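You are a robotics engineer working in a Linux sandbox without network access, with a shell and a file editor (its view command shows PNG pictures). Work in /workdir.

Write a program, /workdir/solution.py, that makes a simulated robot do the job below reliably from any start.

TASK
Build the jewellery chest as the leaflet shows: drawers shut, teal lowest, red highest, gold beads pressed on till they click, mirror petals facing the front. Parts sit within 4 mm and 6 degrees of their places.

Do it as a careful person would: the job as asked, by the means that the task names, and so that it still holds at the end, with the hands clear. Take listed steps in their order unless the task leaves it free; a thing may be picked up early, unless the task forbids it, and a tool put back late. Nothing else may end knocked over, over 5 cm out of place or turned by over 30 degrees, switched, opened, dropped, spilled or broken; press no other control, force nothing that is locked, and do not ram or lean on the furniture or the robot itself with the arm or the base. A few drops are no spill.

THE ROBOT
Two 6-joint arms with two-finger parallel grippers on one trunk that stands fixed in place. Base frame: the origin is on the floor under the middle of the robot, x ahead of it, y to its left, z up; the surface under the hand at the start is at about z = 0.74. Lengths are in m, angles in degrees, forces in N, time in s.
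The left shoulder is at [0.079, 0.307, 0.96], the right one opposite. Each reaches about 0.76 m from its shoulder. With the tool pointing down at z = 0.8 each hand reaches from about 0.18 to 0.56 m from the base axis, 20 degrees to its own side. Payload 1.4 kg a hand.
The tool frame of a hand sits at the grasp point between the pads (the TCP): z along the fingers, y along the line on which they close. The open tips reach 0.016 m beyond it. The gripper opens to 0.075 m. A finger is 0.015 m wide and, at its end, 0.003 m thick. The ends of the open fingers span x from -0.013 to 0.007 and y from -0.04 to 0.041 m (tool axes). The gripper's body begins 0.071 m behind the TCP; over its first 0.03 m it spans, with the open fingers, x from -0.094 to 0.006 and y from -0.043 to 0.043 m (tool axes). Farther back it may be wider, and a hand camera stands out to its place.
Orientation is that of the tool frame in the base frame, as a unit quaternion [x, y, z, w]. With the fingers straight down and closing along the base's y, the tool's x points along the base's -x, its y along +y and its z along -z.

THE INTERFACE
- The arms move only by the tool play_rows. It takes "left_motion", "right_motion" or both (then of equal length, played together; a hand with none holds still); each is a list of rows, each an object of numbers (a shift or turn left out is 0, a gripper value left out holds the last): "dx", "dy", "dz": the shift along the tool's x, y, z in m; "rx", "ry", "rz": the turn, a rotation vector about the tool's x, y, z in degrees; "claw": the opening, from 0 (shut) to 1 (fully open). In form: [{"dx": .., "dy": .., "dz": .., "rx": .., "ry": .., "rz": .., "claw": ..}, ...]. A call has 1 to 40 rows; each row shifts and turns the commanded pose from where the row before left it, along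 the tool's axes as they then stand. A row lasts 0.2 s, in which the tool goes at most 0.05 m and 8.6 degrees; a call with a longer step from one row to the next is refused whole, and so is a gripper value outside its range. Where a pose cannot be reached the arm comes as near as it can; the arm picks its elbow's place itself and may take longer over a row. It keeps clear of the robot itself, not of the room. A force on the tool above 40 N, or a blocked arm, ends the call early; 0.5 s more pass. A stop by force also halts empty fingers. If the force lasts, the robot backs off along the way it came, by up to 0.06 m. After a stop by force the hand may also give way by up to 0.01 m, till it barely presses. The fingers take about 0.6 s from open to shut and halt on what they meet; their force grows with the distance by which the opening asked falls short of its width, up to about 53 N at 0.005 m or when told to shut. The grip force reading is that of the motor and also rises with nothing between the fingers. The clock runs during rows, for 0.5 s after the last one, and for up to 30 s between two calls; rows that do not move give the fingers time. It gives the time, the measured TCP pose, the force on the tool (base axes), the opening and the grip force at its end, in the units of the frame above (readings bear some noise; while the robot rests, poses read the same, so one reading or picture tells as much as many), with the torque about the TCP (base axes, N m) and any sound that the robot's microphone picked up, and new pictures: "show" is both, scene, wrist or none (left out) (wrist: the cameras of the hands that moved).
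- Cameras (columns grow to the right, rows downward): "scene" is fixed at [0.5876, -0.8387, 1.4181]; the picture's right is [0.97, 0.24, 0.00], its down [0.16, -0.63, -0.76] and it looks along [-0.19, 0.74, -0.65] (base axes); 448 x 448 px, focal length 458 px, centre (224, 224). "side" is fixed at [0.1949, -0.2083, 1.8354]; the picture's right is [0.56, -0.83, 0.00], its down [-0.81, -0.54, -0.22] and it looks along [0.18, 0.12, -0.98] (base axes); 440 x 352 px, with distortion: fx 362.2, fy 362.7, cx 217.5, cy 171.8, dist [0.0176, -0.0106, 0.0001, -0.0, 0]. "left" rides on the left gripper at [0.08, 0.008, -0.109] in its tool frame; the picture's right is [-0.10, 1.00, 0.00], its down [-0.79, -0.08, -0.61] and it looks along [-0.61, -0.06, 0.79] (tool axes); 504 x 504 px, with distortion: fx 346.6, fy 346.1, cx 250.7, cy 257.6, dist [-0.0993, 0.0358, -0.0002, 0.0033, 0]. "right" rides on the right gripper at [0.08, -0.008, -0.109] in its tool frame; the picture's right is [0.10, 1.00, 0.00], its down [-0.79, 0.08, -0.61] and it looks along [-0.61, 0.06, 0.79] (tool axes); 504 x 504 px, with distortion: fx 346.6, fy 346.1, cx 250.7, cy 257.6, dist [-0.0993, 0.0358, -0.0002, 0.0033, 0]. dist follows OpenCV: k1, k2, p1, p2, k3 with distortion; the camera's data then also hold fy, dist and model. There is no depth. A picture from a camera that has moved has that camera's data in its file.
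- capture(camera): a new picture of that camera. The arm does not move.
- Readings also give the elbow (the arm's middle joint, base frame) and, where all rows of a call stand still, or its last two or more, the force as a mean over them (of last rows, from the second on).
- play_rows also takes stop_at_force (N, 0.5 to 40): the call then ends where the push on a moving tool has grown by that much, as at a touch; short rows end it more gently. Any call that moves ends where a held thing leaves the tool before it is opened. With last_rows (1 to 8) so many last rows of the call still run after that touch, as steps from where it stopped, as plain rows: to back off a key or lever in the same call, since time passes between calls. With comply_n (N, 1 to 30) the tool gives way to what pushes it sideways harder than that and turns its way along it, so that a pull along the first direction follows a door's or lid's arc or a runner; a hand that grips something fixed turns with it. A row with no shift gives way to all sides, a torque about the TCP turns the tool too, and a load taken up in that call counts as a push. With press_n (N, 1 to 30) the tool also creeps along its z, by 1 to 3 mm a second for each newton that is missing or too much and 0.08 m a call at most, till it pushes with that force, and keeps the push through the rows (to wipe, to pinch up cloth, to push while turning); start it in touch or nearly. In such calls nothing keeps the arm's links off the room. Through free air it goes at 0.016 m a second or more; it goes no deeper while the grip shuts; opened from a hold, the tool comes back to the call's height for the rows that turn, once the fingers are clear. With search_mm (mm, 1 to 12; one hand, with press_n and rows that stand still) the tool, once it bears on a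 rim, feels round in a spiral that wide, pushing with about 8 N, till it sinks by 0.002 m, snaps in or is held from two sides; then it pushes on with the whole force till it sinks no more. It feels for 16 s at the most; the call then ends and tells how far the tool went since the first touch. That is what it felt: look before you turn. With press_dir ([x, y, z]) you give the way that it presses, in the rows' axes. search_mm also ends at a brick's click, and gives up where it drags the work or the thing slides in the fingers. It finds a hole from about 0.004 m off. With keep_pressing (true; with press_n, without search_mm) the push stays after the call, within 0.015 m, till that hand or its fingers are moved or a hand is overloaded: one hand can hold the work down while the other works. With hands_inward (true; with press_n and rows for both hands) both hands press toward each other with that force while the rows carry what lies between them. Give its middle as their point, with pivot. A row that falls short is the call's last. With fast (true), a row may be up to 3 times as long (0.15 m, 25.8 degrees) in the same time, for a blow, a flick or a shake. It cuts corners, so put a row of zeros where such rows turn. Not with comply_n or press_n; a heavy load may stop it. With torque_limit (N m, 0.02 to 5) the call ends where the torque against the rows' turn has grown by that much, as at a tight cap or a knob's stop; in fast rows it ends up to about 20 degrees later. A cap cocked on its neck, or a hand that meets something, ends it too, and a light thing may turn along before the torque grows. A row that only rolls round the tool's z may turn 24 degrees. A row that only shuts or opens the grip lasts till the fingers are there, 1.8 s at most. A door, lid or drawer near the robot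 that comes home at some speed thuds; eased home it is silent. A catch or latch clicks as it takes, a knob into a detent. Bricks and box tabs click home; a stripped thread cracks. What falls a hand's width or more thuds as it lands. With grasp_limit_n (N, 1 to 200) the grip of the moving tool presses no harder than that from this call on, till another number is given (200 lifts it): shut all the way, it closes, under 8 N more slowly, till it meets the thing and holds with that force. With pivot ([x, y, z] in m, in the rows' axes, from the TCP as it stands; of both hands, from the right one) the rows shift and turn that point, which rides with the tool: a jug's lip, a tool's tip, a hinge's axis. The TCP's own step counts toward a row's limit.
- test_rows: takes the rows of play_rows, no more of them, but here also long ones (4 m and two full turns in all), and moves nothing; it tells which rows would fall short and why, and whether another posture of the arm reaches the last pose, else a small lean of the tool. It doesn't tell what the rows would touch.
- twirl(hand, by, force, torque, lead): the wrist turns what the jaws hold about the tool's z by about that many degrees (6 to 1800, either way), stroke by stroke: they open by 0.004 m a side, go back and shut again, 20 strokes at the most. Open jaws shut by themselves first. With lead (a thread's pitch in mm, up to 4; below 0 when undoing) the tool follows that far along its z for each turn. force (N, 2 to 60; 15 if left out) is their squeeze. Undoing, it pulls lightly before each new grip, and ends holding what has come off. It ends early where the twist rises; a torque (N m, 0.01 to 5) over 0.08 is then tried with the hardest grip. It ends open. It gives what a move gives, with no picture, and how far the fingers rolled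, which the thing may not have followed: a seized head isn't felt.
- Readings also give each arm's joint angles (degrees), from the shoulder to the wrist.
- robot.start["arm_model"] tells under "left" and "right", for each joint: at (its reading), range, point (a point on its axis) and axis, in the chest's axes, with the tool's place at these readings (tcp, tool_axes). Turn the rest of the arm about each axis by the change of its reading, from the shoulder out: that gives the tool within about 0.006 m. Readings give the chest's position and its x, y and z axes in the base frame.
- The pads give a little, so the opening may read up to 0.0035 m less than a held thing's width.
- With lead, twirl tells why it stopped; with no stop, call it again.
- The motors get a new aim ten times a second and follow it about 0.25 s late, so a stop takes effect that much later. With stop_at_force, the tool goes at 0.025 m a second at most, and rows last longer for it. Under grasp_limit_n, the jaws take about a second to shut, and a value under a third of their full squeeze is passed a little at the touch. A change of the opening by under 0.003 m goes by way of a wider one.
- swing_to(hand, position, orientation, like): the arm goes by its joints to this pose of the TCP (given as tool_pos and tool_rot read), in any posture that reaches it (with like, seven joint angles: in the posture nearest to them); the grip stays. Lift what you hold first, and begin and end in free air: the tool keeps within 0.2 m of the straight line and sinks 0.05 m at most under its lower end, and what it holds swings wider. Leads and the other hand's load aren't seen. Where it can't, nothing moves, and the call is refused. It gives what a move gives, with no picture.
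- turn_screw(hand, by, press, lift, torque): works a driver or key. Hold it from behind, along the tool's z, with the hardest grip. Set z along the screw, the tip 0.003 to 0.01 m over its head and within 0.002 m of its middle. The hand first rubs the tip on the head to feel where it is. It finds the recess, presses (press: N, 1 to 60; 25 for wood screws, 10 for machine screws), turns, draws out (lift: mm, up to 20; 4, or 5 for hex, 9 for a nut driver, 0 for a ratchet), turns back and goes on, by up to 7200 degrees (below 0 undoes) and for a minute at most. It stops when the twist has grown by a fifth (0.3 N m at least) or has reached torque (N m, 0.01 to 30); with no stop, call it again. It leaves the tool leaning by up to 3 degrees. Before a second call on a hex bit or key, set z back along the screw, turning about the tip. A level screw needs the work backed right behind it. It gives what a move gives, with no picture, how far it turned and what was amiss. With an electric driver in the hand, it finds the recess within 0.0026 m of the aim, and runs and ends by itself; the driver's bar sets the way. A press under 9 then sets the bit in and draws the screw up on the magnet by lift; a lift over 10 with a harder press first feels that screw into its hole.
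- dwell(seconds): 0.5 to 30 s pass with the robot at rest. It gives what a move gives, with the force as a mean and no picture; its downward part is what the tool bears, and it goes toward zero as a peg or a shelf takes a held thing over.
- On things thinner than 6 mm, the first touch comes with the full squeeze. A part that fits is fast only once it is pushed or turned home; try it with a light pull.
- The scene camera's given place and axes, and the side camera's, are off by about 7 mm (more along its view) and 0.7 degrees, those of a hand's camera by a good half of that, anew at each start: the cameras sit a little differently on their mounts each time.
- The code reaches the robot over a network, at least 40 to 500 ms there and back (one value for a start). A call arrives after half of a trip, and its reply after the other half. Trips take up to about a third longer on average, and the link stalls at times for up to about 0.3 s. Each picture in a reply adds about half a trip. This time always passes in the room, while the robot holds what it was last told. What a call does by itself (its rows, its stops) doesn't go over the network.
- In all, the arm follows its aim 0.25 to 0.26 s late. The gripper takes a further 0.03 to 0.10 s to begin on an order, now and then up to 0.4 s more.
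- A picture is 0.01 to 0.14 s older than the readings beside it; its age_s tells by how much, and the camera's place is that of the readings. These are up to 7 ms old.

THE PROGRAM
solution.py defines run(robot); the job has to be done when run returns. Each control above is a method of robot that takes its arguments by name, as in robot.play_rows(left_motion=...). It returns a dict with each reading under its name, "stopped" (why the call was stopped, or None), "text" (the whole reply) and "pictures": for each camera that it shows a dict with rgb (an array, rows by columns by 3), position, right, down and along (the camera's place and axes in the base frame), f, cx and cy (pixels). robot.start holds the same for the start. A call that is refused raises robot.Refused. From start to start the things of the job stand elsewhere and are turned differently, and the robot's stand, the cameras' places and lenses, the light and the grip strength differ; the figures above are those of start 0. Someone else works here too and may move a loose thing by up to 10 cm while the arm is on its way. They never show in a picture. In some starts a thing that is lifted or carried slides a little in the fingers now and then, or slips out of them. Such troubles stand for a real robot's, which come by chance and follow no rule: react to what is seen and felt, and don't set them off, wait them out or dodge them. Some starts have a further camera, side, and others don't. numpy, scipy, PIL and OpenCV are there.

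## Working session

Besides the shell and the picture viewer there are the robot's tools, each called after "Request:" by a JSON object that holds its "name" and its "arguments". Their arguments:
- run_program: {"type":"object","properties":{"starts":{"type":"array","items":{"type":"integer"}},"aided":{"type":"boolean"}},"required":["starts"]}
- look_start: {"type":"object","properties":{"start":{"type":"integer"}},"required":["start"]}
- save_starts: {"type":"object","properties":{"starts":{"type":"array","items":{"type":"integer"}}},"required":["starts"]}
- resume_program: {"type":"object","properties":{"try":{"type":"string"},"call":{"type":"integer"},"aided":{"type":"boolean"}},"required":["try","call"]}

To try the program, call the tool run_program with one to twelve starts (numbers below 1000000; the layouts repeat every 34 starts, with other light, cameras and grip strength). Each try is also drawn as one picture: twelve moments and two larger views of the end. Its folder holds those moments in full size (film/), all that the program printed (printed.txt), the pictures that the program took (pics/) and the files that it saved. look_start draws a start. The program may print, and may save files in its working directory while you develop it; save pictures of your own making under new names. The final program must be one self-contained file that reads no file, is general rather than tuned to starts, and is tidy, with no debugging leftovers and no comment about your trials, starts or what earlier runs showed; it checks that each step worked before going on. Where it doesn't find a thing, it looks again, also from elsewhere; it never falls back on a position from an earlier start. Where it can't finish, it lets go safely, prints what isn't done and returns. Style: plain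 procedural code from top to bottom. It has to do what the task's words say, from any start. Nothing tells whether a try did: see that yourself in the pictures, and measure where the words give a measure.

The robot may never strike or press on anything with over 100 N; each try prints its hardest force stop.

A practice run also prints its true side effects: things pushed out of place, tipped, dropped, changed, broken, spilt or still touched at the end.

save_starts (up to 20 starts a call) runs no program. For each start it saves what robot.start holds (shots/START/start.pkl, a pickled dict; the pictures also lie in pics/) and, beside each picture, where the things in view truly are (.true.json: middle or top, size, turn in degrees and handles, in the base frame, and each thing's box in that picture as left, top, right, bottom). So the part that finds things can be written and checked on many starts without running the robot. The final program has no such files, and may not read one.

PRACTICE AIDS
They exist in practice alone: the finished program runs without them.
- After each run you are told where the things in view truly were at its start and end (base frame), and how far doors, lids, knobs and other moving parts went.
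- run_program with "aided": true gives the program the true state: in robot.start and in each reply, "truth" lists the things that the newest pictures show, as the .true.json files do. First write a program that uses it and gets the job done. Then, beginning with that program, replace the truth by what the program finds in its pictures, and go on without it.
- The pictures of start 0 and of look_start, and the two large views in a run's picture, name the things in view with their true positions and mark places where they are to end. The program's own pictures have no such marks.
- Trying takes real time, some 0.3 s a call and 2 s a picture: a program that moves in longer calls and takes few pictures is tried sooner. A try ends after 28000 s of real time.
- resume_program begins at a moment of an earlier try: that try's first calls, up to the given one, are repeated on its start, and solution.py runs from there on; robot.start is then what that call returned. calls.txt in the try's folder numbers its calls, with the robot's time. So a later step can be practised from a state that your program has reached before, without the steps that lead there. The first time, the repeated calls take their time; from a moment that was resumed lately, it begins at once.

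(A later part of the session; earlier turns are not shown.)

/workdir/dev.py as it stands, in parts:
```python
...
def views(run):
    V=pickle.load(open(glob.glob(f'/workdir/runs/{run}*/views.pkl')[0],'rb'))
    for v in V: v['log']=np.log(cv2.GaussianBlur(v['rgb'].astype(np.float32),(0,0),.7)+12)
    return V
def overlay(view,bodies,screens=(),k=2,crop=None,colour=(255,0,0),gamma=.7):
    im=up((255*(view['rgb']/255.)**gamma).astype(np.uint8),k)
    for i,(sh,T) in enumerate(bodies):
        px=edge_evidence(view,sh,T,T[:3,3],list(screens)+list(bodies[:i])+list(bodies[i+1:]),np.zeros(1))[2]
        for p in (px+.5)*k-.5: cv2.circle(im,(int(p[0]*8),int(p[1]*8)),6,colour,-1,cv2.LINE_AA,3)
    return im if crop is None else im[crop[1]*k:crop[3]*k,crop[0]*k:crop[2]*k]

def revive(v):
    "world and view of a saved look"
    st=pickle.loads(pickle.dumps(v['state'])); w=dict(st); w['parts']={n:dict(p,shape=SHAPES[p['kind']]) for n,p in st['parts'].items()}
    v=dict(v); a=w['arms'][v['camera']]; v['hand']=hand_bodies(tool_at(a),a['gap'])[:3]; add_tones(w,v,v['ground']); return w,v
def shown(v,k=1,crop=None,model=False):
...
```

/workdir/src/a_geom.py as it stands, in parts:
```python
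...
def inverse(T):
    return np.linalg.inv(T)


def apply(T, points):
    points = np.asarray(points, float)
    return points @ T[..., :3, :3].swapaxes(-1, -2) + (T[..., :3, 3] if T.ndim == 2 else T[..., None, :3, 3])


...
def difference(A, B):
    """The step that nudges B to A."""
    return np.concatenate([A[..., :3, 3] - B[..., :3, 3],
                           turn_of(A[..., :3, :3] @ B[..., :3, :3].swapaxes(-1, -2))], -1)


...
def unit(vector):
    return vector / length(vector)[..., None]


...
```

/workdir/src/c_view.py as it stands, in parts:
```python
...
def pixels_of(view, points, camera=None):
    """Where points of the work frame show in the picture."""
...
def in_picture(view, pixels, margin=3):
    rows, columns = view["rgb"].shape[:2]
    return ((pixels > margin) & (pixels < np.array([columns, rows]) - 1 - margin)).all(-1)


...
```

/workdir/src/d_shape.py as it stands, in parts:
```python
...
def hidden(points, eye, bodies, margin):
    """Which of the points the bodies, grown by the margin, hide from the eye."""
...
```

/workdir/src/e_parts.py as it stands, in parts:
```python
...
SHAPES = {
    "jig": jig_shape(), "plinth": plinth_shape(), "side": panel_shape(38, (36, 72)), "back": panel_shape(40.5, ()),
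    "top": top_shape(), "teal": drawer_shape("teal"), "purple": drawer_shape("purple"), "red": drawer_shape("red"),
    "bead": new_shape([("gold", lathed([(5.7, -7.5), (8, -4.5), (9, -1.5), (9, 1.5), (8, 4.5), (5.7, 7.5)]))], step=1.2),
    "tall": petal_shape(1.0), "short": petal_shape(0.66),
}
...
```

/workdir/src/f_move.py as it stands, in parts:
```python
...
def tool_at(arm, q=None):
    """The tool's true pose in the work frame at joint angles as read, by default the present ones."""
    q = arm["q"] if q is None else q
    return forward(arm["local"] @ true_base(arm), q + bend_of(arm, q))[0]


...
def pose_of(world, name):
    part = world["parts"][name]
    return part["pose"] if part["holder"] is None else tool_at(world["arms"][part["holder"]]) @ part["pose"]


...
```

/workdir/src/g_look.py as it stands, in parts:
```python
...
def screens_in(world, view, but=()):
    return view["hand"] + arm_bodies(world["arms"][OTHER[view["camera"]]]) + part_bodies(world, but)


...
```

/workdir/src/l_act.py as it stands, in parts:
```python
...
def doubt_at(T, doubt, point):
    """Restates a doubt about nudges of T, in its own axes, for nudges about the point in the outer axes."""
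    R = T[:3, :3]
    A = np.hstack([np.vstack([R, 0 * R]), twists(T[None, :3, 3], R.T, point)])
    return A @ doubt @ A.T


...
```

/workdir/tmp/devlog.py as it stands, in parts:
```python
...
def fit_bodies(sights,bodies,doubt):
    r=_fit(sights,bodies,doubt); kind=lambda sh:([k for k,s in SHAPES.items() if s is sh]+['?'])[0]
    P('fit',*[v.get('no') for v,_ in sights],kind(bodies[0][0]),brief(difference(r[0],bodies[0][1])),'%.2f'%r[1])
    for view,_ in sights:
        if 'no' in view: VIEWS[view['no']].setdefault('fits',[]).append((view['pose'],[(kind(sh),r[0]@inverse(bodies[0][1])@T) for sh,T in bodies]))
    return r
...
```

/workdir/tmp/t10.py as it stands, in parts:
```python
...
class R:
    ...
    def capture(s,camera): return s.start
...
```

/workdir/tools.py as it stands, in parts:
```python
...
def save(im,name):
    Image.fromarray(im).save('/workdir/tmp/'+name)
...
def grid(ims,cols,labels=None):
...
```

```bash
cd /workdir; ls -l --time-style=full-iso runs/025*/ runs/025*/pics | awk '{print $7,$9}' | cut -c1-8,19- | sed -n '1,14p;60,75p'; for r in 017 018 019 020 021 022 023 024; do ls -l --time-style=full-iso runs/$r*/solution.py runs/$r*/film.png | awk '{printf "%s ", substr($7,1,8)}'; tail -1 runs/$r*/calls.txt; done; W=140 ./lg 025 "===== second side" 100 | grep -v push
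```

```text
 
 
00:00:00 calls.txt
22:08:49 check.pkl
22:09:23 film
00:00:00 film.png
22:08:29 log.txt
22:08:28 pics
22:08:29 printed.txt
22:00:25 solution.py
22:08:49 views.pkl
 
 
 
00:00:00 089_left.png
00:00:00 094_right.json
00:00:00 094_right.png
00:00:00 109_right.json
00:00:00 109_right.png
00:00:00 112_left.json
00:00:00 112_left.png
00:00:00 113_right.json
00:00:00 113_right.png
00:00:00 131_right.json
00:00:00 131_right.png
00:00:00 135_left.json
00:00:00 135_left.png
00:00:00 141_right.json
00:00:00 141_right.png
00:00:00 148_right.json
00:00:00 19:58:24 99 203.3 s play_rows
00:00:00 20:05:49 180 416.2 s play_rows
00:00:00 20:19:46 313 686.2 s play_rows
00:00:00 20:45:42 200 423.9 s play_rows
00:00:00 20:54:19 244 565.7 s play_rows
00:00:00 21:03:00 361 784.2 s play_rows
00:00:00 21:18:06 390 858.9 s play_rows
00:00:00 21:42:47 403 918.0 s play_rows
134 ===== second side panel
134 > find second side panel
 145 look#16 l  [-0.7 1.5 -0.7 -0.1 0 0]
 145 fit 16 side [0.7 0.1 -0.1 0.1 0.1 0.1] 0.97
145 plan second side panel 0.6s [('left', -24, 0, 95, 0.7, 0.0, -0.7, 5), ('right', 24, 0, 95, -1.0, 0.0, -0.3, 5)]
145 > pick second side panel
 154 look#17 l  [-0.6 -1.9 -0.3 0 0.2 -0.2]
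 154 fit 17 side [0.3 0.4 0 -0.1 -0.1 -0.1] 0.90
  160 claw left 0.00 -> 4.30
162 > hand_over second side panel
 174 look#18 l  [2.7 0.4 1.5 0 0 0.2]
 174 fit 18 side [-0.2 -3.5 -1.3 -1.5 0.1 -0.4] 0.92
 186 look#19 r UNPLACED None
 186 fit 19 side [-0.3 3.9 0.4 1.2 -0.1 -0.2] 0.66
  194 claw right 0.00 -> 4.10
  196 claw left 26.30 -> 26.70
206 > put second side panel T[1.5 -44 22 0 0 180]
 218 look#20 r UNPLACED None
 218 fit 20 side [2.8 1.4 1 0.6 -0.3 -0.1] 0.96
 219 > take_aim second side panel
  228 look#21 l  [0.2 1.6 0.7 0 0 0.1]
  228 look#22 r UNPLACED None
  228 fit 22 plinth [0.9 1.3 1.7 0 -0.2 -0.3] 0.97
  228 fit 21 plinth [-0.1 0.3 0 0 0 -0.2] 0.84
  228 fit 22 21 side [-1.4 -0.1 -0.1 0 0.1 0] 0.98
 238 > peck second side panel T[1.5 -44 22 0 0 180] arr
  240 stroke r [0.4 -0.6 -3.2 0.3 -0.8 -0.4]  tip [1.9 -0.2 -2.8]
  242 stroke r [0.6 -1.3 -2.3 0.5 -1.2 -0.7]  tip [3 -0.7 -1.7]
  245 stroke r [-1.1 0 -3.3 0.4 -0.9 -0.8]  tip [0.7 0.4 -2.9]
  247 stroke r [-1.5 -1.1 -3.8 0.3 -1.2 -0.7]  tip [0.9 -0.8 -3.3]
  250 stroke r [-2.3 -0.3 -5.7 0.1 -0.7 -0.4]  tip [-1 -0.3 -5.4]
 250 shove 10.58
  256 claw right 26.00 -> 26.00
258 > seat second side panel T[1.5 -44 22 0 0 180]
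 258 look#23 r UNPLACED None
 258 fit 23 plinth [1 0.5 0.6 0.1 -0.1 -0.2] 0.94
 258 fit 23 side [0.1 0.1 -1.5 -0.3 0.2 0.3] 0.71
 258 inspect True [0.5 0.1 0.5 0.1 -1.6 -0.6]
258 ===== back panel
258 > find back panel
 271 look#24 l  [-0.3 0.4 -0.4 0.1 -0.1 0.2]
 271 fit 24 back [0.8 0.1 -0.1 0 -0.2 0] 0.96
271 plan back panel 2.1s [('right', 0, 0, 95, -0.9, 0.0, -0.5, 5), ('left', -24, 0, 14, 0.0, 0.0, 1.0, 5), ('right', 0, 0, 95, 0.5, 0.0, -0.
271 > pick back panel
 290 look#25 r  [-0.3 1.7 -0.5 -0.1 0.1 0]
 290 fit 25 back [0.6 0.3 0.1 0.1 0.2 -0.2] 0.94
  294 claw right 0.00 -> 4.50
296 > hand_over back panel
 306 look#26 r  [-1.5 -0.2 1.4 -0.1 0.2 0]
 306 fit 26 back [1.8 3.5 1.3 0.4 0.5 -0.5] 0.98
 315 look#27 l  [1.2 1.1 -0.7 0.4 0.1 -0.5]
 315 fit 27 back [3.3 2.8 -3.3 -0.7 -0.8 -1.2] 0.46
315 < hand_over False 
315 plan back panel 1.4s [('right', 2, 0, 98, -0.9, 0.0, -0.5, 4), ('left', -24, 0, 14, 0.0, 0.0, 1.0, 5), ('right', 0, 0, 95, 0.5, 0.0, -0.
315 > hand_over back panel
 328 look#28 r  [-0.4 0.7 1.6 -0.1 0 0]
 328 fit 28 back [2.3 5.8 -1.3 -0.9 0 -2.1] 0.95
 338 look#29 l  [0.9 -0.1 -0.1 -0.1 0.1 0]
 338 fit 29 back [2.2 3.4 -2.3 -0.2 -0.7 -2.1] 0.47
338 < hand_over False 
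```

```bash
cd /workdir; cat > tmp/t21.py <<'E'
exec(open('/workdir/dev.py').read())
V=views(sys.argv[1])
save(grid([shown(V[int(i)],1) for i in sys.argv[2:]],3 if len(sys.argv)>6 else 2,sys.argv[2:]),'a.png')
E
python tmp/t21.py 025 26 27 28 29 19 22
```

```text
(no output)
```

View /workdir/tmp/a.png

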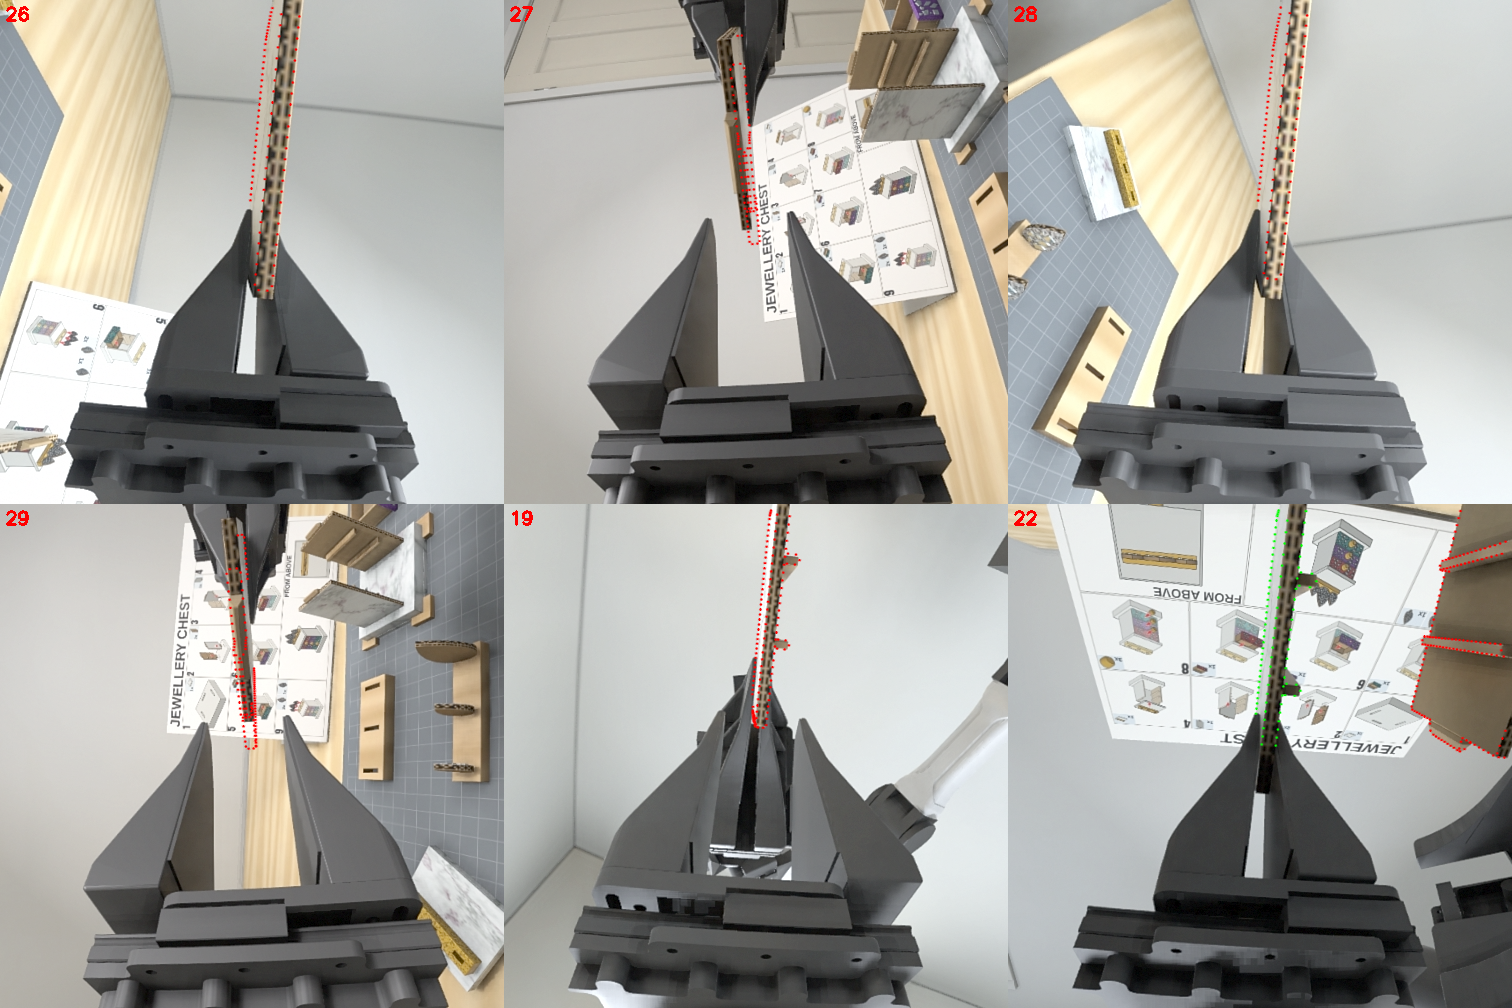

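```bash
cd /workdir; cat > tmp/t26.py <<'E'
exec(open('/workdir/dev.py').read())
V=views('025'); n='back panel'
P0=revive(V[26])[0]['parts'][n]['pose']
def own(w,P1,P): # difference in giver tool axes
    return difference(P1,P).round(1)
for i in (26,28):
  for slip in (.5,1,3,6):
    w,v=revive(V[i]); w['parts'][n]['pose']=P0.copy(); 
    tool=tool_at(w['arms']['right']); T=pose_of(w,n)
    spread=np.hypot((slip,0,slip,.5,slip,.5),np.repeat((.4,.13),3))
    F,s=fit_bodies([(v,screens_in(w,v,[n]))],[(SHAPES['back'],T)],doubt_at(tool,np.diag(spread**2),T[:3,3]))
    print(i,slip,own(w,inverse(tool)@F,P0),round(s,2))
ims=[]
for i in (27,29):
  for astray in (2.5,4,6):
    w,v=revive(V[i]); w['parts'][n]['pose']=P0.copy(); slip=1.5
    tool=tool_at(w['arms']['right']); T=pose_of(w,n)
    spread=np.hypot((slip,0,slip,.5,slip,.5),np.repeat((astray,astray/3),3))
    F,s=fit_bodies([(v,screens_in(w,v,[n]))],[(SHAPES['back'],T)],doubt_at(tool,np.diag(spread**2),T[:3,3]))
    print(i,astray,own(w,inverse(tool)@F,P0),round(s,2)); ims.append(overlay(v,[(SHAPES['back'],F)],k=3,crop=(190,0,300,260)))
  ims.append(overlay(v,[(SHAPES['back'],T)],k=3,crop=(190,0,300,260),colour=(0,255,0)))
save(grid(ims,4),'a.png')
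E
python tmp/t26.py
```

```text
26 0.5 [-0.   1.   0.7 -0.2 -0.2  0.4] 0.89
26 1 [-0.3  1.1  1.  -0.2 -0.4  0.5] 0.88
26 3 [-0.7  1.2  2.  -0.1  0.1  0.6] 0.95
26 6 [ 0.2  1.5  4.5 -0.   0.6  0.7] 1.0
28 0.5 [ 0.   0.7  0.6 -0.1 -0.2  0.3] 0.68
28 1 [-0.1  0.9  1.1 -0.1 -0.4  0.4] 0.72
28 3 [-2.2  1.5  7.6 -0.1 -2.7  0.7] 0.89
28 6 [-5.1  1.7  6.2 -0.  -1.3  0.9] 0.96
27 2.5 [ 0.9 -1.8  0.5 -0.  -0.3 -0.4] 0.6
27 4 [ 0.5 -1.8  0.5 -0.  -0.4 -0.4] 0.58
27 6 [ 0.3 -1.8  5.5  0.2 -0.7 -0.7] 0.49
29 2.5 [-0.   1.1  1.8 -0.5 -0.5  0.1] 0.71
29 4 [ 5.1  0.9  1.8 -0.1 -0.2 -0. ] 0.73
29 6 [ 2.7  0.9  3.4 -0.2 -0.3  0.3] 0.67
```

View /workdir/tmp/a.png

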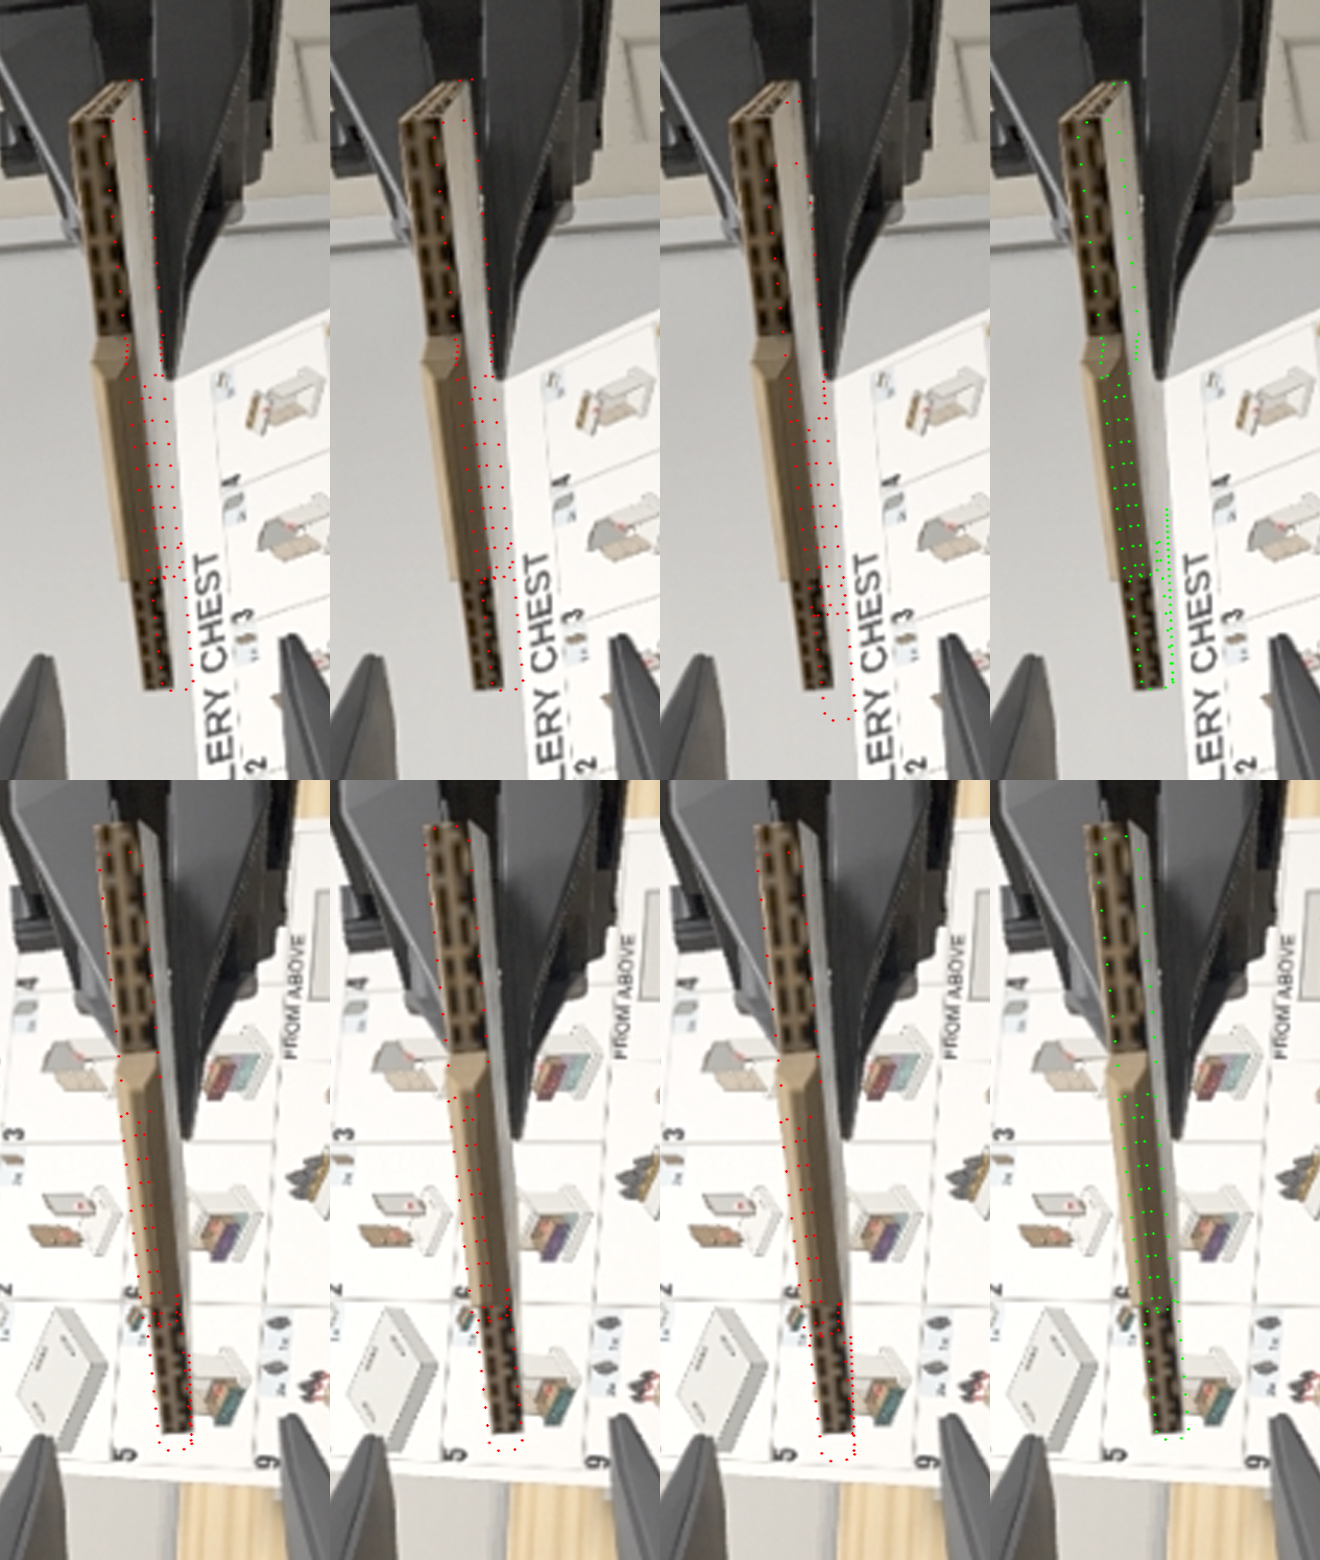

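```bash
cd /workdir; cat > solution.py <<'E'
import time, os
def run(robot):
    t0=time.time(); print('start',t0%10000,os.cpu_count())
    def lap(s,r):
        nonlocal t0; t=time.time(); print(s,'%.1f'%(t-t0),r['t']); t0=t
    lap('dwell10',robot.dwell(seconds=10))
    lap('rows40',robot.play_rows(right_motion=[{'dz':-0.001}]*40))
    lap('rows2',robot.play_rows(right_motion=[{'dz':0.001}]*2))
    lap('cap',robot.capture(camera='right'))
    lap('cap',robot.capture(camera='left'))
    t=time.process_time()
    while time.process_time()-t<5: pass
    lap('cpu5+rows2',robot.play_rows(right_motion=[{'dz':0.001}]*2))
    print('end',time.time()%10000)
E
```

```text
(no output)
```

Request:
{"name": "run_program", "arguments": {"starts": [1,2,3,4,5,6], "aided": true}}

```text
start 1: the program crashed; ended at 14 s after 4 calls; force stops 0; side effects: none; picture: runs/026_start1/film.png
truly, at the start (base frame, m): chest side panel middle [0.48, 0.031, 0.816], turned 0.0 degrees; chest side panel middle [0.48, 0.089, 0.816], turned 0.0 degrees; chest back panel middle [0.48, 0.151, 0.816], turned 0.0 degrees; marble chest top middle [0.372, 0.259, 0.759], turned -20.0 degrees; teal chest drawer middle [0.353, -0.265, 0.765], turned -90.0 degrees; purple chest drawer middle [0.483, -0.265, 0.765], turned -90.0 degrees; red chest drawer middle [0.483, -0.395, 0.765], turned -90.0 degrees; tall crest petal middle [0.341, 0.034, 0.791], turned 0.0 degrees; short crest petal middle [0.34, 0.092, 0.779], turned 0.0 degrees; short crest petal middle [0.34, 0.15, 0.779], turned 0.0 degrees; gold drawer bead middle [0.345, -0.365, 0.755], turned -90.0 degrees; gold drawer bead middle [0.345, -0.415, 0.755], turned -90.0 degrees; gold drawer bead middle [0.345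, -0.465, 0.755], turned -90.0 degrees; grey project board middle [0.405, -0.1, 0.753], turned -90.0 degrees; marble chest plinth middle [0.453, -0.1, 0.759], turned -90.0 degrees
truly, at the end (base frame, m): chest side panel middle [0.48, 0.031, 0.816], turned 0.0 degrees; chest side panel middle [0.48, 0.089, 0.816], turned 0.0 degrees; chest back panel middle [0.48, 0.151, 0.816], turned 0.0 degrees; marble chest top middle [0.372, 0.259, 0.759], turned -20.0 degrees; teal chest drawer middle [0.353, -0.265, 0.765], turned -90.0 degrees; purple chest drawer middle [0.483, -0.265, 0.765], turned -90.0 degrees; red chest drawer middle [0.483, -0.395, 0.765], turned -90.0 degrees; tall crest petal middle [0.341, 0.034, 0.791], turned 0.0 degrees; short crest petal middle [0.34, 0.092, 0.779], turned 0.0 degrees; short crest petal middle [0.34, 0.15, 0.779], turned 0.0 degrees; gold drawer bead middle [0.345, -0.365, 0.755], turned -90.0 degrees; gold drawer bead middle [0.345, -0.415, 0.755], turned -90.0 degrees; gold drawer bead middle [0.345, -0.465, 0.755], turned -90.0 degrees; grey project board middle [0.405, -0.1, 0.753], turned -90.0 degrees; marble chest plinth middle [0.453, -0.1, 0.759], turned -90.0 degrees
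start 1115.3874080181122 2
dwell10 7.3 10.6
rows40 2.5 13.1
rows2 0.9 14.1
Traceback (most recent call last):
  File "solution.py", line 9, in run
    lap('cap',robot.capture(camera='right'))
    ~~~^^^^^^^^^^^^^^^^^^^^^^^^^^^^^^^^^^^^^
  File "solution.py", line 5, in lap
    nonlocal t0; t=time.time(); print(s,'%.1f'%(t-t0),r['t']); t0=t
                                                      ~^^^^^
KeyError: 't'

start 2: the program crashed; ended at 20 s after 4 calls; force stops 0; side effects: none; picture: runs/026_start2/film.png
truly, at the start (base frame, m): chest side panel middle [0.53, 0.031, 0.816], turned 0.0 degrees; chest side panel middle [0.53, 0.089, 0.816], turned 0.0 degrees; chest back panel middle [0.53, 0.151, 0.816], turned 0.0 degrees; marble chest top middle [0.501, 0.281, 0.759], turned -125.0 degrees; teal chest drawer middle [0.403, -0.265, 0.765], turned -90.0 degrees; purple chest drawer middle [0.533, -0.265, 0.765], turned -90.0 degrees; red chest drawer middle [0.533, -0.395, 0.765], turned -90.0 degrees; tall crest petal middle [0.391, 0.034, 0.791], turned 0.0 degrees; short crest petal middle [0.39, 0.092, 0.779], turned 0.0 degrees; short crest petal middle [0.39, 0.15, 0.779], turned 0.0 degrees; gold drawer bead middle [0.395, -0.365, 0.755], turned -90.0 degrees; gold drawer bead middle [0.395, -0.415, 0.755], turned -90.0 degrees; gold drawer bead middle [0.38, -0.446, 0.755], turned 0.0 degrees; grey project board middle [0.455, -0.1, 0.753], turned -90.0 degrees; marble chest plinth middle [0.503, -0.1, 0.759], turned -90.0 degrees
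truly, at the end (base frame, m): chest side panel middle [0.53, 0.031, 0.816], turned 0.0 degrees; chest side panel middle [0.53, 0.089, 0.816], turned 0.0 degrees; chest back panel middle [0.53, 0.151, 0.816], turned 0.0 degrees; marble chest top middle [0.501, 0.281, 0.759], turned -125.0 degrees; teal chest drawer middle [0.403, -0.265, 0.765], turned -90.0 degrees; purple chest drawer middle [0.533, -0.265, 0.765], turned -90.0 degrees; red chest drawer middle [0.533, -0.395, 0.765], turned -90.0 degrees; tall crest petal middle [0.391, 0.034, 0.791], turned 0.0 degrees; short crest petal middle [0.39, 0.092, 0.779], turned 0.0 degrees; short crest petal middle [0.39, 0.15, 0.779], turned 0.0 degrees; gold drawer bead middle [0.395, -0.365, 0.755], turned -90.0 degrees; gold drawer bead middle [0.395, -0.415, 0.755], turned -90.0 degrees; gold drawer bead middle [0.38, -0.446, 0.755], turned 0.0 degrees; grey project board middle [0.455, -0.1, 0.753], turned -90.0 degrees; marble chest plinth middle [0.503, -0.1, 0.759], turned -90.0 degrees
start 1115.2727057933807 2
dwell10 7.2 10.6
rows40 6.5 19.2
rows2 1.2 20.1
Traceback (most recent call last):
  File "solution.py", line 9, in run
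    lap('cap',robot.capture(camera='right'))
    ~~~^^^^^^^^^^^^^^^^^^^^^^^^^^^^^^^^^^^^^
  File "solution.py", line 5, in lap
    nonlocal t0; t=time.time(); print(s,'%.1f'%(t-t0),r['t']); t0=t
                                                      ~^^^^^
KeyError: 't'

start 3: the program crashed; ended at 20 s after 4 calls; force stops 0; side effects: none; picture: runs/026_start3/film.png
truly, at the start (base frame, m): chest side panel middle [0.53, 0.031, 0.816], turned 0.0 degrees; chest side panel middle [0.53, 0.089, 0.816], turned 0.0 degrees; chest back panel middle [0.53, 0.151, 0.816], turned 0.0 degrees; marble chest top middle [0.567, 0.28, 0.759], turned 142.0 degrees; teal chest drawer middle [0.403, -0.265, 0.765], turned -90.0 degrees; purple chest drawer middle [0.533, -0.265, 0.765], turned -90.0 degrees; red chest drawer middle [0.533, -0.395, 0.765], turned -90.0 degrees; tall crest petal middle [0.391, 0.034, 0.791], turned 0.0 degrees; short crest petal middle [0.39, 0.092, 0.779], turned 0.0 degrees; short crest petal middle [0.39, 0.15, 0.779], turned 0.0 degrees; gold drawer bead middle [0.385, -0.357, 0.755], turned 89.0 degrees; gold drawer bead middle [0.395, -0.415, 0.755], turned -90.0 degrees; gold drawer bead middle [0.395, -0.465, 0.755], turned -90.0 degrees; grey project board middle [0.455, -0.1, 0.753], turned -90.0 degrees; marble chest plinth middle [0.503, -0.1, 0.759], turned -90.0 degrees; chest leaflet middle [0.747, -0.142, 0.873], turned -87.0 degrees
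truly, at the end (base frame, m): chest side panel middle [0.53, 0.031, 0.816], turned 0.0 degrees; chest side panel middle [0.53, 0.089, 0.816], turned 0.0 degrees; chest back panel middle [0.53, 0.151, 0.816], turned 0.0 degrees; marble chest top middle [0.567, 0.28, 0.759], turned 142.0 degrees; teal chest drawer middle [0.403, -0.265, 0.765], turned -90.0 degrees; purple chest drawer middle [0.533, -0.265, 0.765], turned -90.0 degrees; red chest drawer middle [0.533, -0.395, 0.765], turned -90.0 degrees; tall crest petal middle [0.391, 0.034, 0.791], turned 0.0 degrees; short crest petal middle [0.39, 0.092, 0.779], turned 0.0 degrees; short crest petal middle [0.39, 0.15, 0.779], turned 0.0 degrees; gold drawer bead middle [0.385, -0.357, 0.755], turned 89.0 degrees; gold drawer bead middle [0.395, -0.415, 0.755], turned -90.0 degrees; gold drawer bead middle [0.395, -0.465, 0.755], turned -90.0 degrees; grey project board middle [0.455, -0.1, 0.753], turned -90.0 degrees; marble chest plinth middle [0.503, -0.1, 0.759], turned -90.0 degrees
start 1114.7998406887054 2
dwell10 7.2 10.6
rows40 6.5 19.2
rows2 1.4 20.1
Traceback (most recent call last):
  File "solution.py", line 9, in run
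    lap('cap',robot.capture(camera='right'))
    ~~~^^^^^^^^^^^^^^^^^^^^^^^^^^^^^^^^^^^^^
  File "solution.py", line 5, in lap
    nonlocal t0; t=time.time(); print(s,'%.1f'%(t-t0),r['t']); t0=t
                                                      ~^^^^^
KeyError: 't'

start 4: the program crashed; ended at 14 s after 4 calls; force stops 0; side effects: none; picture: runs/026_start4/film.png
truly, at the start (base frame, m): chest side panel middle [0.58, -0.019, 0.816], turned 0.0 degrees; chest side panel middle [0.58, 0.039, 0.816], turned 0.0 degrees; chest back panel middle [0.58, 0.101, 0.816], turned 0.0 degrees; marble chest top middle [0.428, 0.206, 0.759], turned 27.0 degrees; teal chest drawer middle [0.453, -0.315, 0.765], turned -90.0 degrees; purple chest drawer middle [0.583, -0.315, 0.765], turned -90.0 degrees; red chest drawer middle [0.583, -0.445, 0.765], turned -90.0 degrees; tall crest petal middle [0.441, -0.016, 0.791], turned 0.0 degrees; short crest petal middle [0.44, 0.042, 0.779], turned 0.0 degrees; short crest petal middle [0.44, 0.1, 0.779], turned 0.0 degrees; gold drawer bead middle [0.445, -0.415, 0.755], turned -90.0 degrees; gold drawer bead middle [0.445, -0.465, 0.755], turned -90.0 degrees; gold drawer bead middle [0.445, -0.515, 0.755], turned -90.0 degrees; grey project board middle [0.505, -0.15, 0.753], turned -90.0 degrees; marble chest plinth middle [0.553, -0.15, 0.759], turned -90.0 degrees
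truly, at the end (base frame, m): chest side panel middle [0.58, -0.019, 0.816], turned 0.0 degrees; chest side panel middle [0.58, 0.039, 0.816], turned 0.0 degrees; chest back panel middle [0.58, 0.101, 0.816], turned 0.0 degrees; marble chest top middle [0.428, 0.206, 0.759], turned 27.0 degrees; teal chest drawer middle [0.453, -0.315, 0.765], turned -90.0 degrees; purple chest drawer middle [0.583, -0.315, 0.765], turned -90.0 degrees; red chest drawer middle [0.583, -0.445, 0.765], turned -90.0 degrees; tall crest petal middle [0.441, -0.016, 0.791], turned 0.0 degrees; short crest petal middle [0.44, 0.042, 0.779], turned 0.0 degrees; short crest petal middle [0.44, 0.1, 0.779], turned 0.0 degrees; gold drawer bead middle [0.445, -0.415, 0.755], turned -90.0 degrees; gold drawer bead middle [0.445, -0.465, 0.755], turned -90.0 degrees; gold drawer bead middle [0.445, -0.515, 0.755], turned -90.0 degrees; grey project board middle [0.505, -0.15, 0.753], turned -90.0 degrees; marble chest plinth middle [0.553, -0.15, 0.759], turned -90.0 degrees
start 1144.1861884593964 2
dwell10 7.0 10.6
rows40 2.2 12.7
rows2 0.9 13.7
Traceback (most recent call last):
  File "solution.py", line 9, in run
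    lap('cap',robot.capture(camera='right'))
    ~~~^^^^^^^^^^^^^^^^^^^^^^^^^^^^^^^^^^^^^
  File "solution.py", line 5, in lap
    nonlocal t0; t=time.time(); print(s,'%.1f'%(t-t0),r['t']); t0=t
                                                      ~^^^^^
KeyError: 't'

start 5: the program crashed; ended at 22 s after 4 calls; force stops 0; side effects: none; picture: runs/026_start5/film.png
truly, at the start (base frame, m): chest side panel middle [0.53, 0.031, 0.816], turned 0.0 degrees; chest side panel middle [0.53, 0.089, 0.816], turned 0.0 degrees; chest back panel middle [0.53, 0.151, 0.816], turned 0.0 degrees; marble chest top middle [0.516, 0.289, 0.759], turned 94.0 degrees; teal chest drawer middle [0.403, -0.265, 0.765], turned -90.0 degrees; purple chest drawer middle [0.533, -0.265, 0.765], turned -90.0 degrees; red chest drawer middle [0.533, -0.395, 0.765], turned -90.0 degrees; tall crest petal middle [0.391, 0.034, 0.791], turned 0.0 degrees; short crest petal middle [0.39, 0.092, 0.779], turned 0.0 degrees; short crest petal middle [0.39, 0.15, 0.779], turned 0.0 degrees; gold drawer bead middle [0.395, -0.365, 0.755], turned -90.0 degrees; gold drawer bead middle [0.395, -0.415, 0.755], turned -90.0 degrees; gold drawer bead middle [0.395, -0.465, 0.755], turned -90.0 degrees; grey project board middle [0.455, -0.1, 0.753], turned -90.0 degrees; marble chest plinth middle [0.503, -0.1, 0.759], turned -90.0 degrees
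truly, at the end (base frame, m): chest side panel middle [0.53, 0.031, 0.816], turned 0.0 degrees; chest side panel middle [0.53, 0.089, 0.816], turned 0.0 degrees; chest back panel middle [0.53, 0.151, 0.816], turned 0.0 degrees; marble chest top middle [0.516, 0.289, 0.759], turned 94.0 degrees; teal chest drawer middle [0.403, -0.265, 0.765], turned -90.0 degrees; purple chest drawer middle [0.533, -0.265, 0.765], turned -90.0 degrees; red chest drawer middle [0.533, -0.395, 0.765], turned -90.0 degrees; tall crest petal middle [0.391, 0.034, 0.791], turned 0.0 degrees; short crest petal middle [0.39, 0.092, 0.779], turned 0.0 degrees; short crest petal middle [0.39, 0.15, 0.779], turned 0.0 degrees; gold drawer bead middle [0.395, -0.365, 0.755], turned -90.0 degrees; gold drawer bead middle [0.395, -0.415, 0.755], turned -90.0 degrees; gold drawer bead middle [0.395, -0.465, 0.755], turned -90.0 degrees; marble chest plinth middle [0.503, -0.1, 0.759], turned -90.0 degrees; grey project board middle [0.455, -0.1, 0.753], turned -90.0 degrees
start 1142.3905391693115 2
dwell10 7.2 10.7
rows40 6.8 19.5
rows2 1.5 20.8
Traceback (most recent call last):
  File "solution.py", line 9, in run
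    lap('cap',robot.capture(camera='right'))
    ~~~^^^^^^^^^^^^^^^^^^^^^^^^^^^^^^^^^^^^^
  File "solution.py", line 5, in lap
    nonlocal t0; t=time.time(); print(s,'%.1f'%(t-t0),r['t']); t0=t
                                                      ~^^^^^
KeyError: 't'

start 6: the program crashed; ended at 18 s after 4 calls; force stops 0; side effects: none; picture: runs/026_start6/film.png
truly, at the start (base frame, m): chest side panel middle [0.48, -0.019, 0.816], turned 0.0 degrees; chest side panel middle [0.48, 0.039, 0.816], turned 0.0 degrees; chest back panel middle [0.48, 0.101, 0.816], turned 0.0 degrees; marble chest top middle [0.381, 0.193, 0.759], turned 45.0 degrees; teal chest drawer middle [0.353, -0.315, 0.765], turned -90.0 degrees; purple chest drawer middle [0.483, -0.315, 0.765], turned -90.0 degrees; red chest drawer middle [0.483, -0.445, 0.765], turned -90.0 degrees; tall crest petal middle [0.341, -0.016, 0.791], turned 0.0 degrees; short crest petal middle [0.34, 0.042, 0.779], turned 0.0 degrees; short crest petal middle [0.34, 0.1, 0.779], turned 0.0 degrees; gold drawer bead middle [0.345, -0.415, 0.755], turned -90.0 degrees; gold drawer bead middle [0.345, -0.465, 0.755], turned -90.0 degrees; gold drawer bead middle [0.35, -0.534, 0.755], turned 66.0 degrees; grey project board middle [0.405, -0.15, 0.753], turned -90.0 degrees; marble chest plinth middle [0.453, -0.15, 0.759], turned -90.0 degrees
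truly, at the end (base frame, m): chest side panel middle [0.48, -0.019, 0.816], turned 0.0 degrees; chest side panel middle [0.48, 0.039, 0.816], turned 0.0 degrees; chest back panel middle [0.48, 0.101, 0.816], turned 0.0 degrees; marble chest top middle [0.381, 0.193, 0.759], turned 45.0 degrees; teal chest drawer middle [0.353, -0.315, 0.765], turned -90.0 degrees; purple chest drawer middle [0.483, -0.315, 0.765], turned -90.0 degrees; red chest drawer middle [0.483, -0.445, 0.765], turned -90.0 degrees; tall crest petal middle [0.341, -0.016, 0.791], turned 0.0 degrees; short crest petal middle [0.34, 0.042, 0.779], turned 0.0 degrees; short crest petal middle [0.34, 0.1, 0.779], turned 0.0 degrees; gold drawer bead middle [0.345, -0.415, 0.755], turned -90.0 degrees; gold drawer bead middle [0.345, -0.465, 0.755], turned -90.0 degrees; gold drawer bead middle [0.35, -0.534, 0.755], turned 66.0 degrees; grey project board middle [0.405, -0.15, 0.753], turned -90.0 degrees; marble chest plinth middle [0.453, -0.15, 0.759], turned -90.0 degrees
start 1113.2295696735382 2
dwell10 7.4 10.6
rows40 5.1 16.8
rows2 1.3 17.7
Traceback (most recent call last):
  File "solution.py", line 9, in run
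    lap('cap',robot.capture(camera='right'))
    ~~~^^^^^^^^^^^^^^^^^^^^^^^^^^^^^^^^^^^^^
  File "solution.py", line 5, in lap
    nonlocal t0; t=time.time(); print(s,'%.1f'%(t-t0),r['t']); t0=t
                                                      ~^^^^^
KeyError: 't'
```

```bash
cd /workdir; ls runs | tail -7; for f in $(ls -d runs/* | tail -6); do cat $f/printed.txt | tr '\n' ';'; echo; done
```

```text
025_start0
026_start1
026_start2
026_start3
026_start4
026_start5
026_start6
```

```bash
cd /workdir; cat > tmp/t27.py <<'E'
exec(open('/workdir/dev.py').read())
ims=[];lab=[]
for run in ('025','022'):
  for i,v in enumerate(views(run)):
    w,v=revive(v); T=pose_of(w,'back panel'); c=apply(T,(0,0,55)); e=unit(v['pose'][:3,3]-c); d=e@T[:3,1]
    px=pixels_of(v,c)
    if abs(d)>.35 and in_picture(v,px,40) and (c-v['pose'][:3,3])@v['pose'][:3,2]>50 and hidden(c[None],v['pose'][:3,3],screens_in(w,v,['back panel']),0).mean()<.5:
        px=np.clip(px,100,404).astype(int); im=overlay(v,[(SHAPES['back'],T)],k=1)[px[1]-100:px[1]+100,px[0]-100:px[0]+100]; ims.append(im); lab.append('%s/%d %s'%(run[1:],i,'+' if d>0 else '-'))
print(lab); save(grid(ims[:15],5,lab),'a.png')
E
python tmp/t27.py
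```

```text
['25/0 -', '25/6 +', '25/11 -', '25/24 +', '22/7 -']
```

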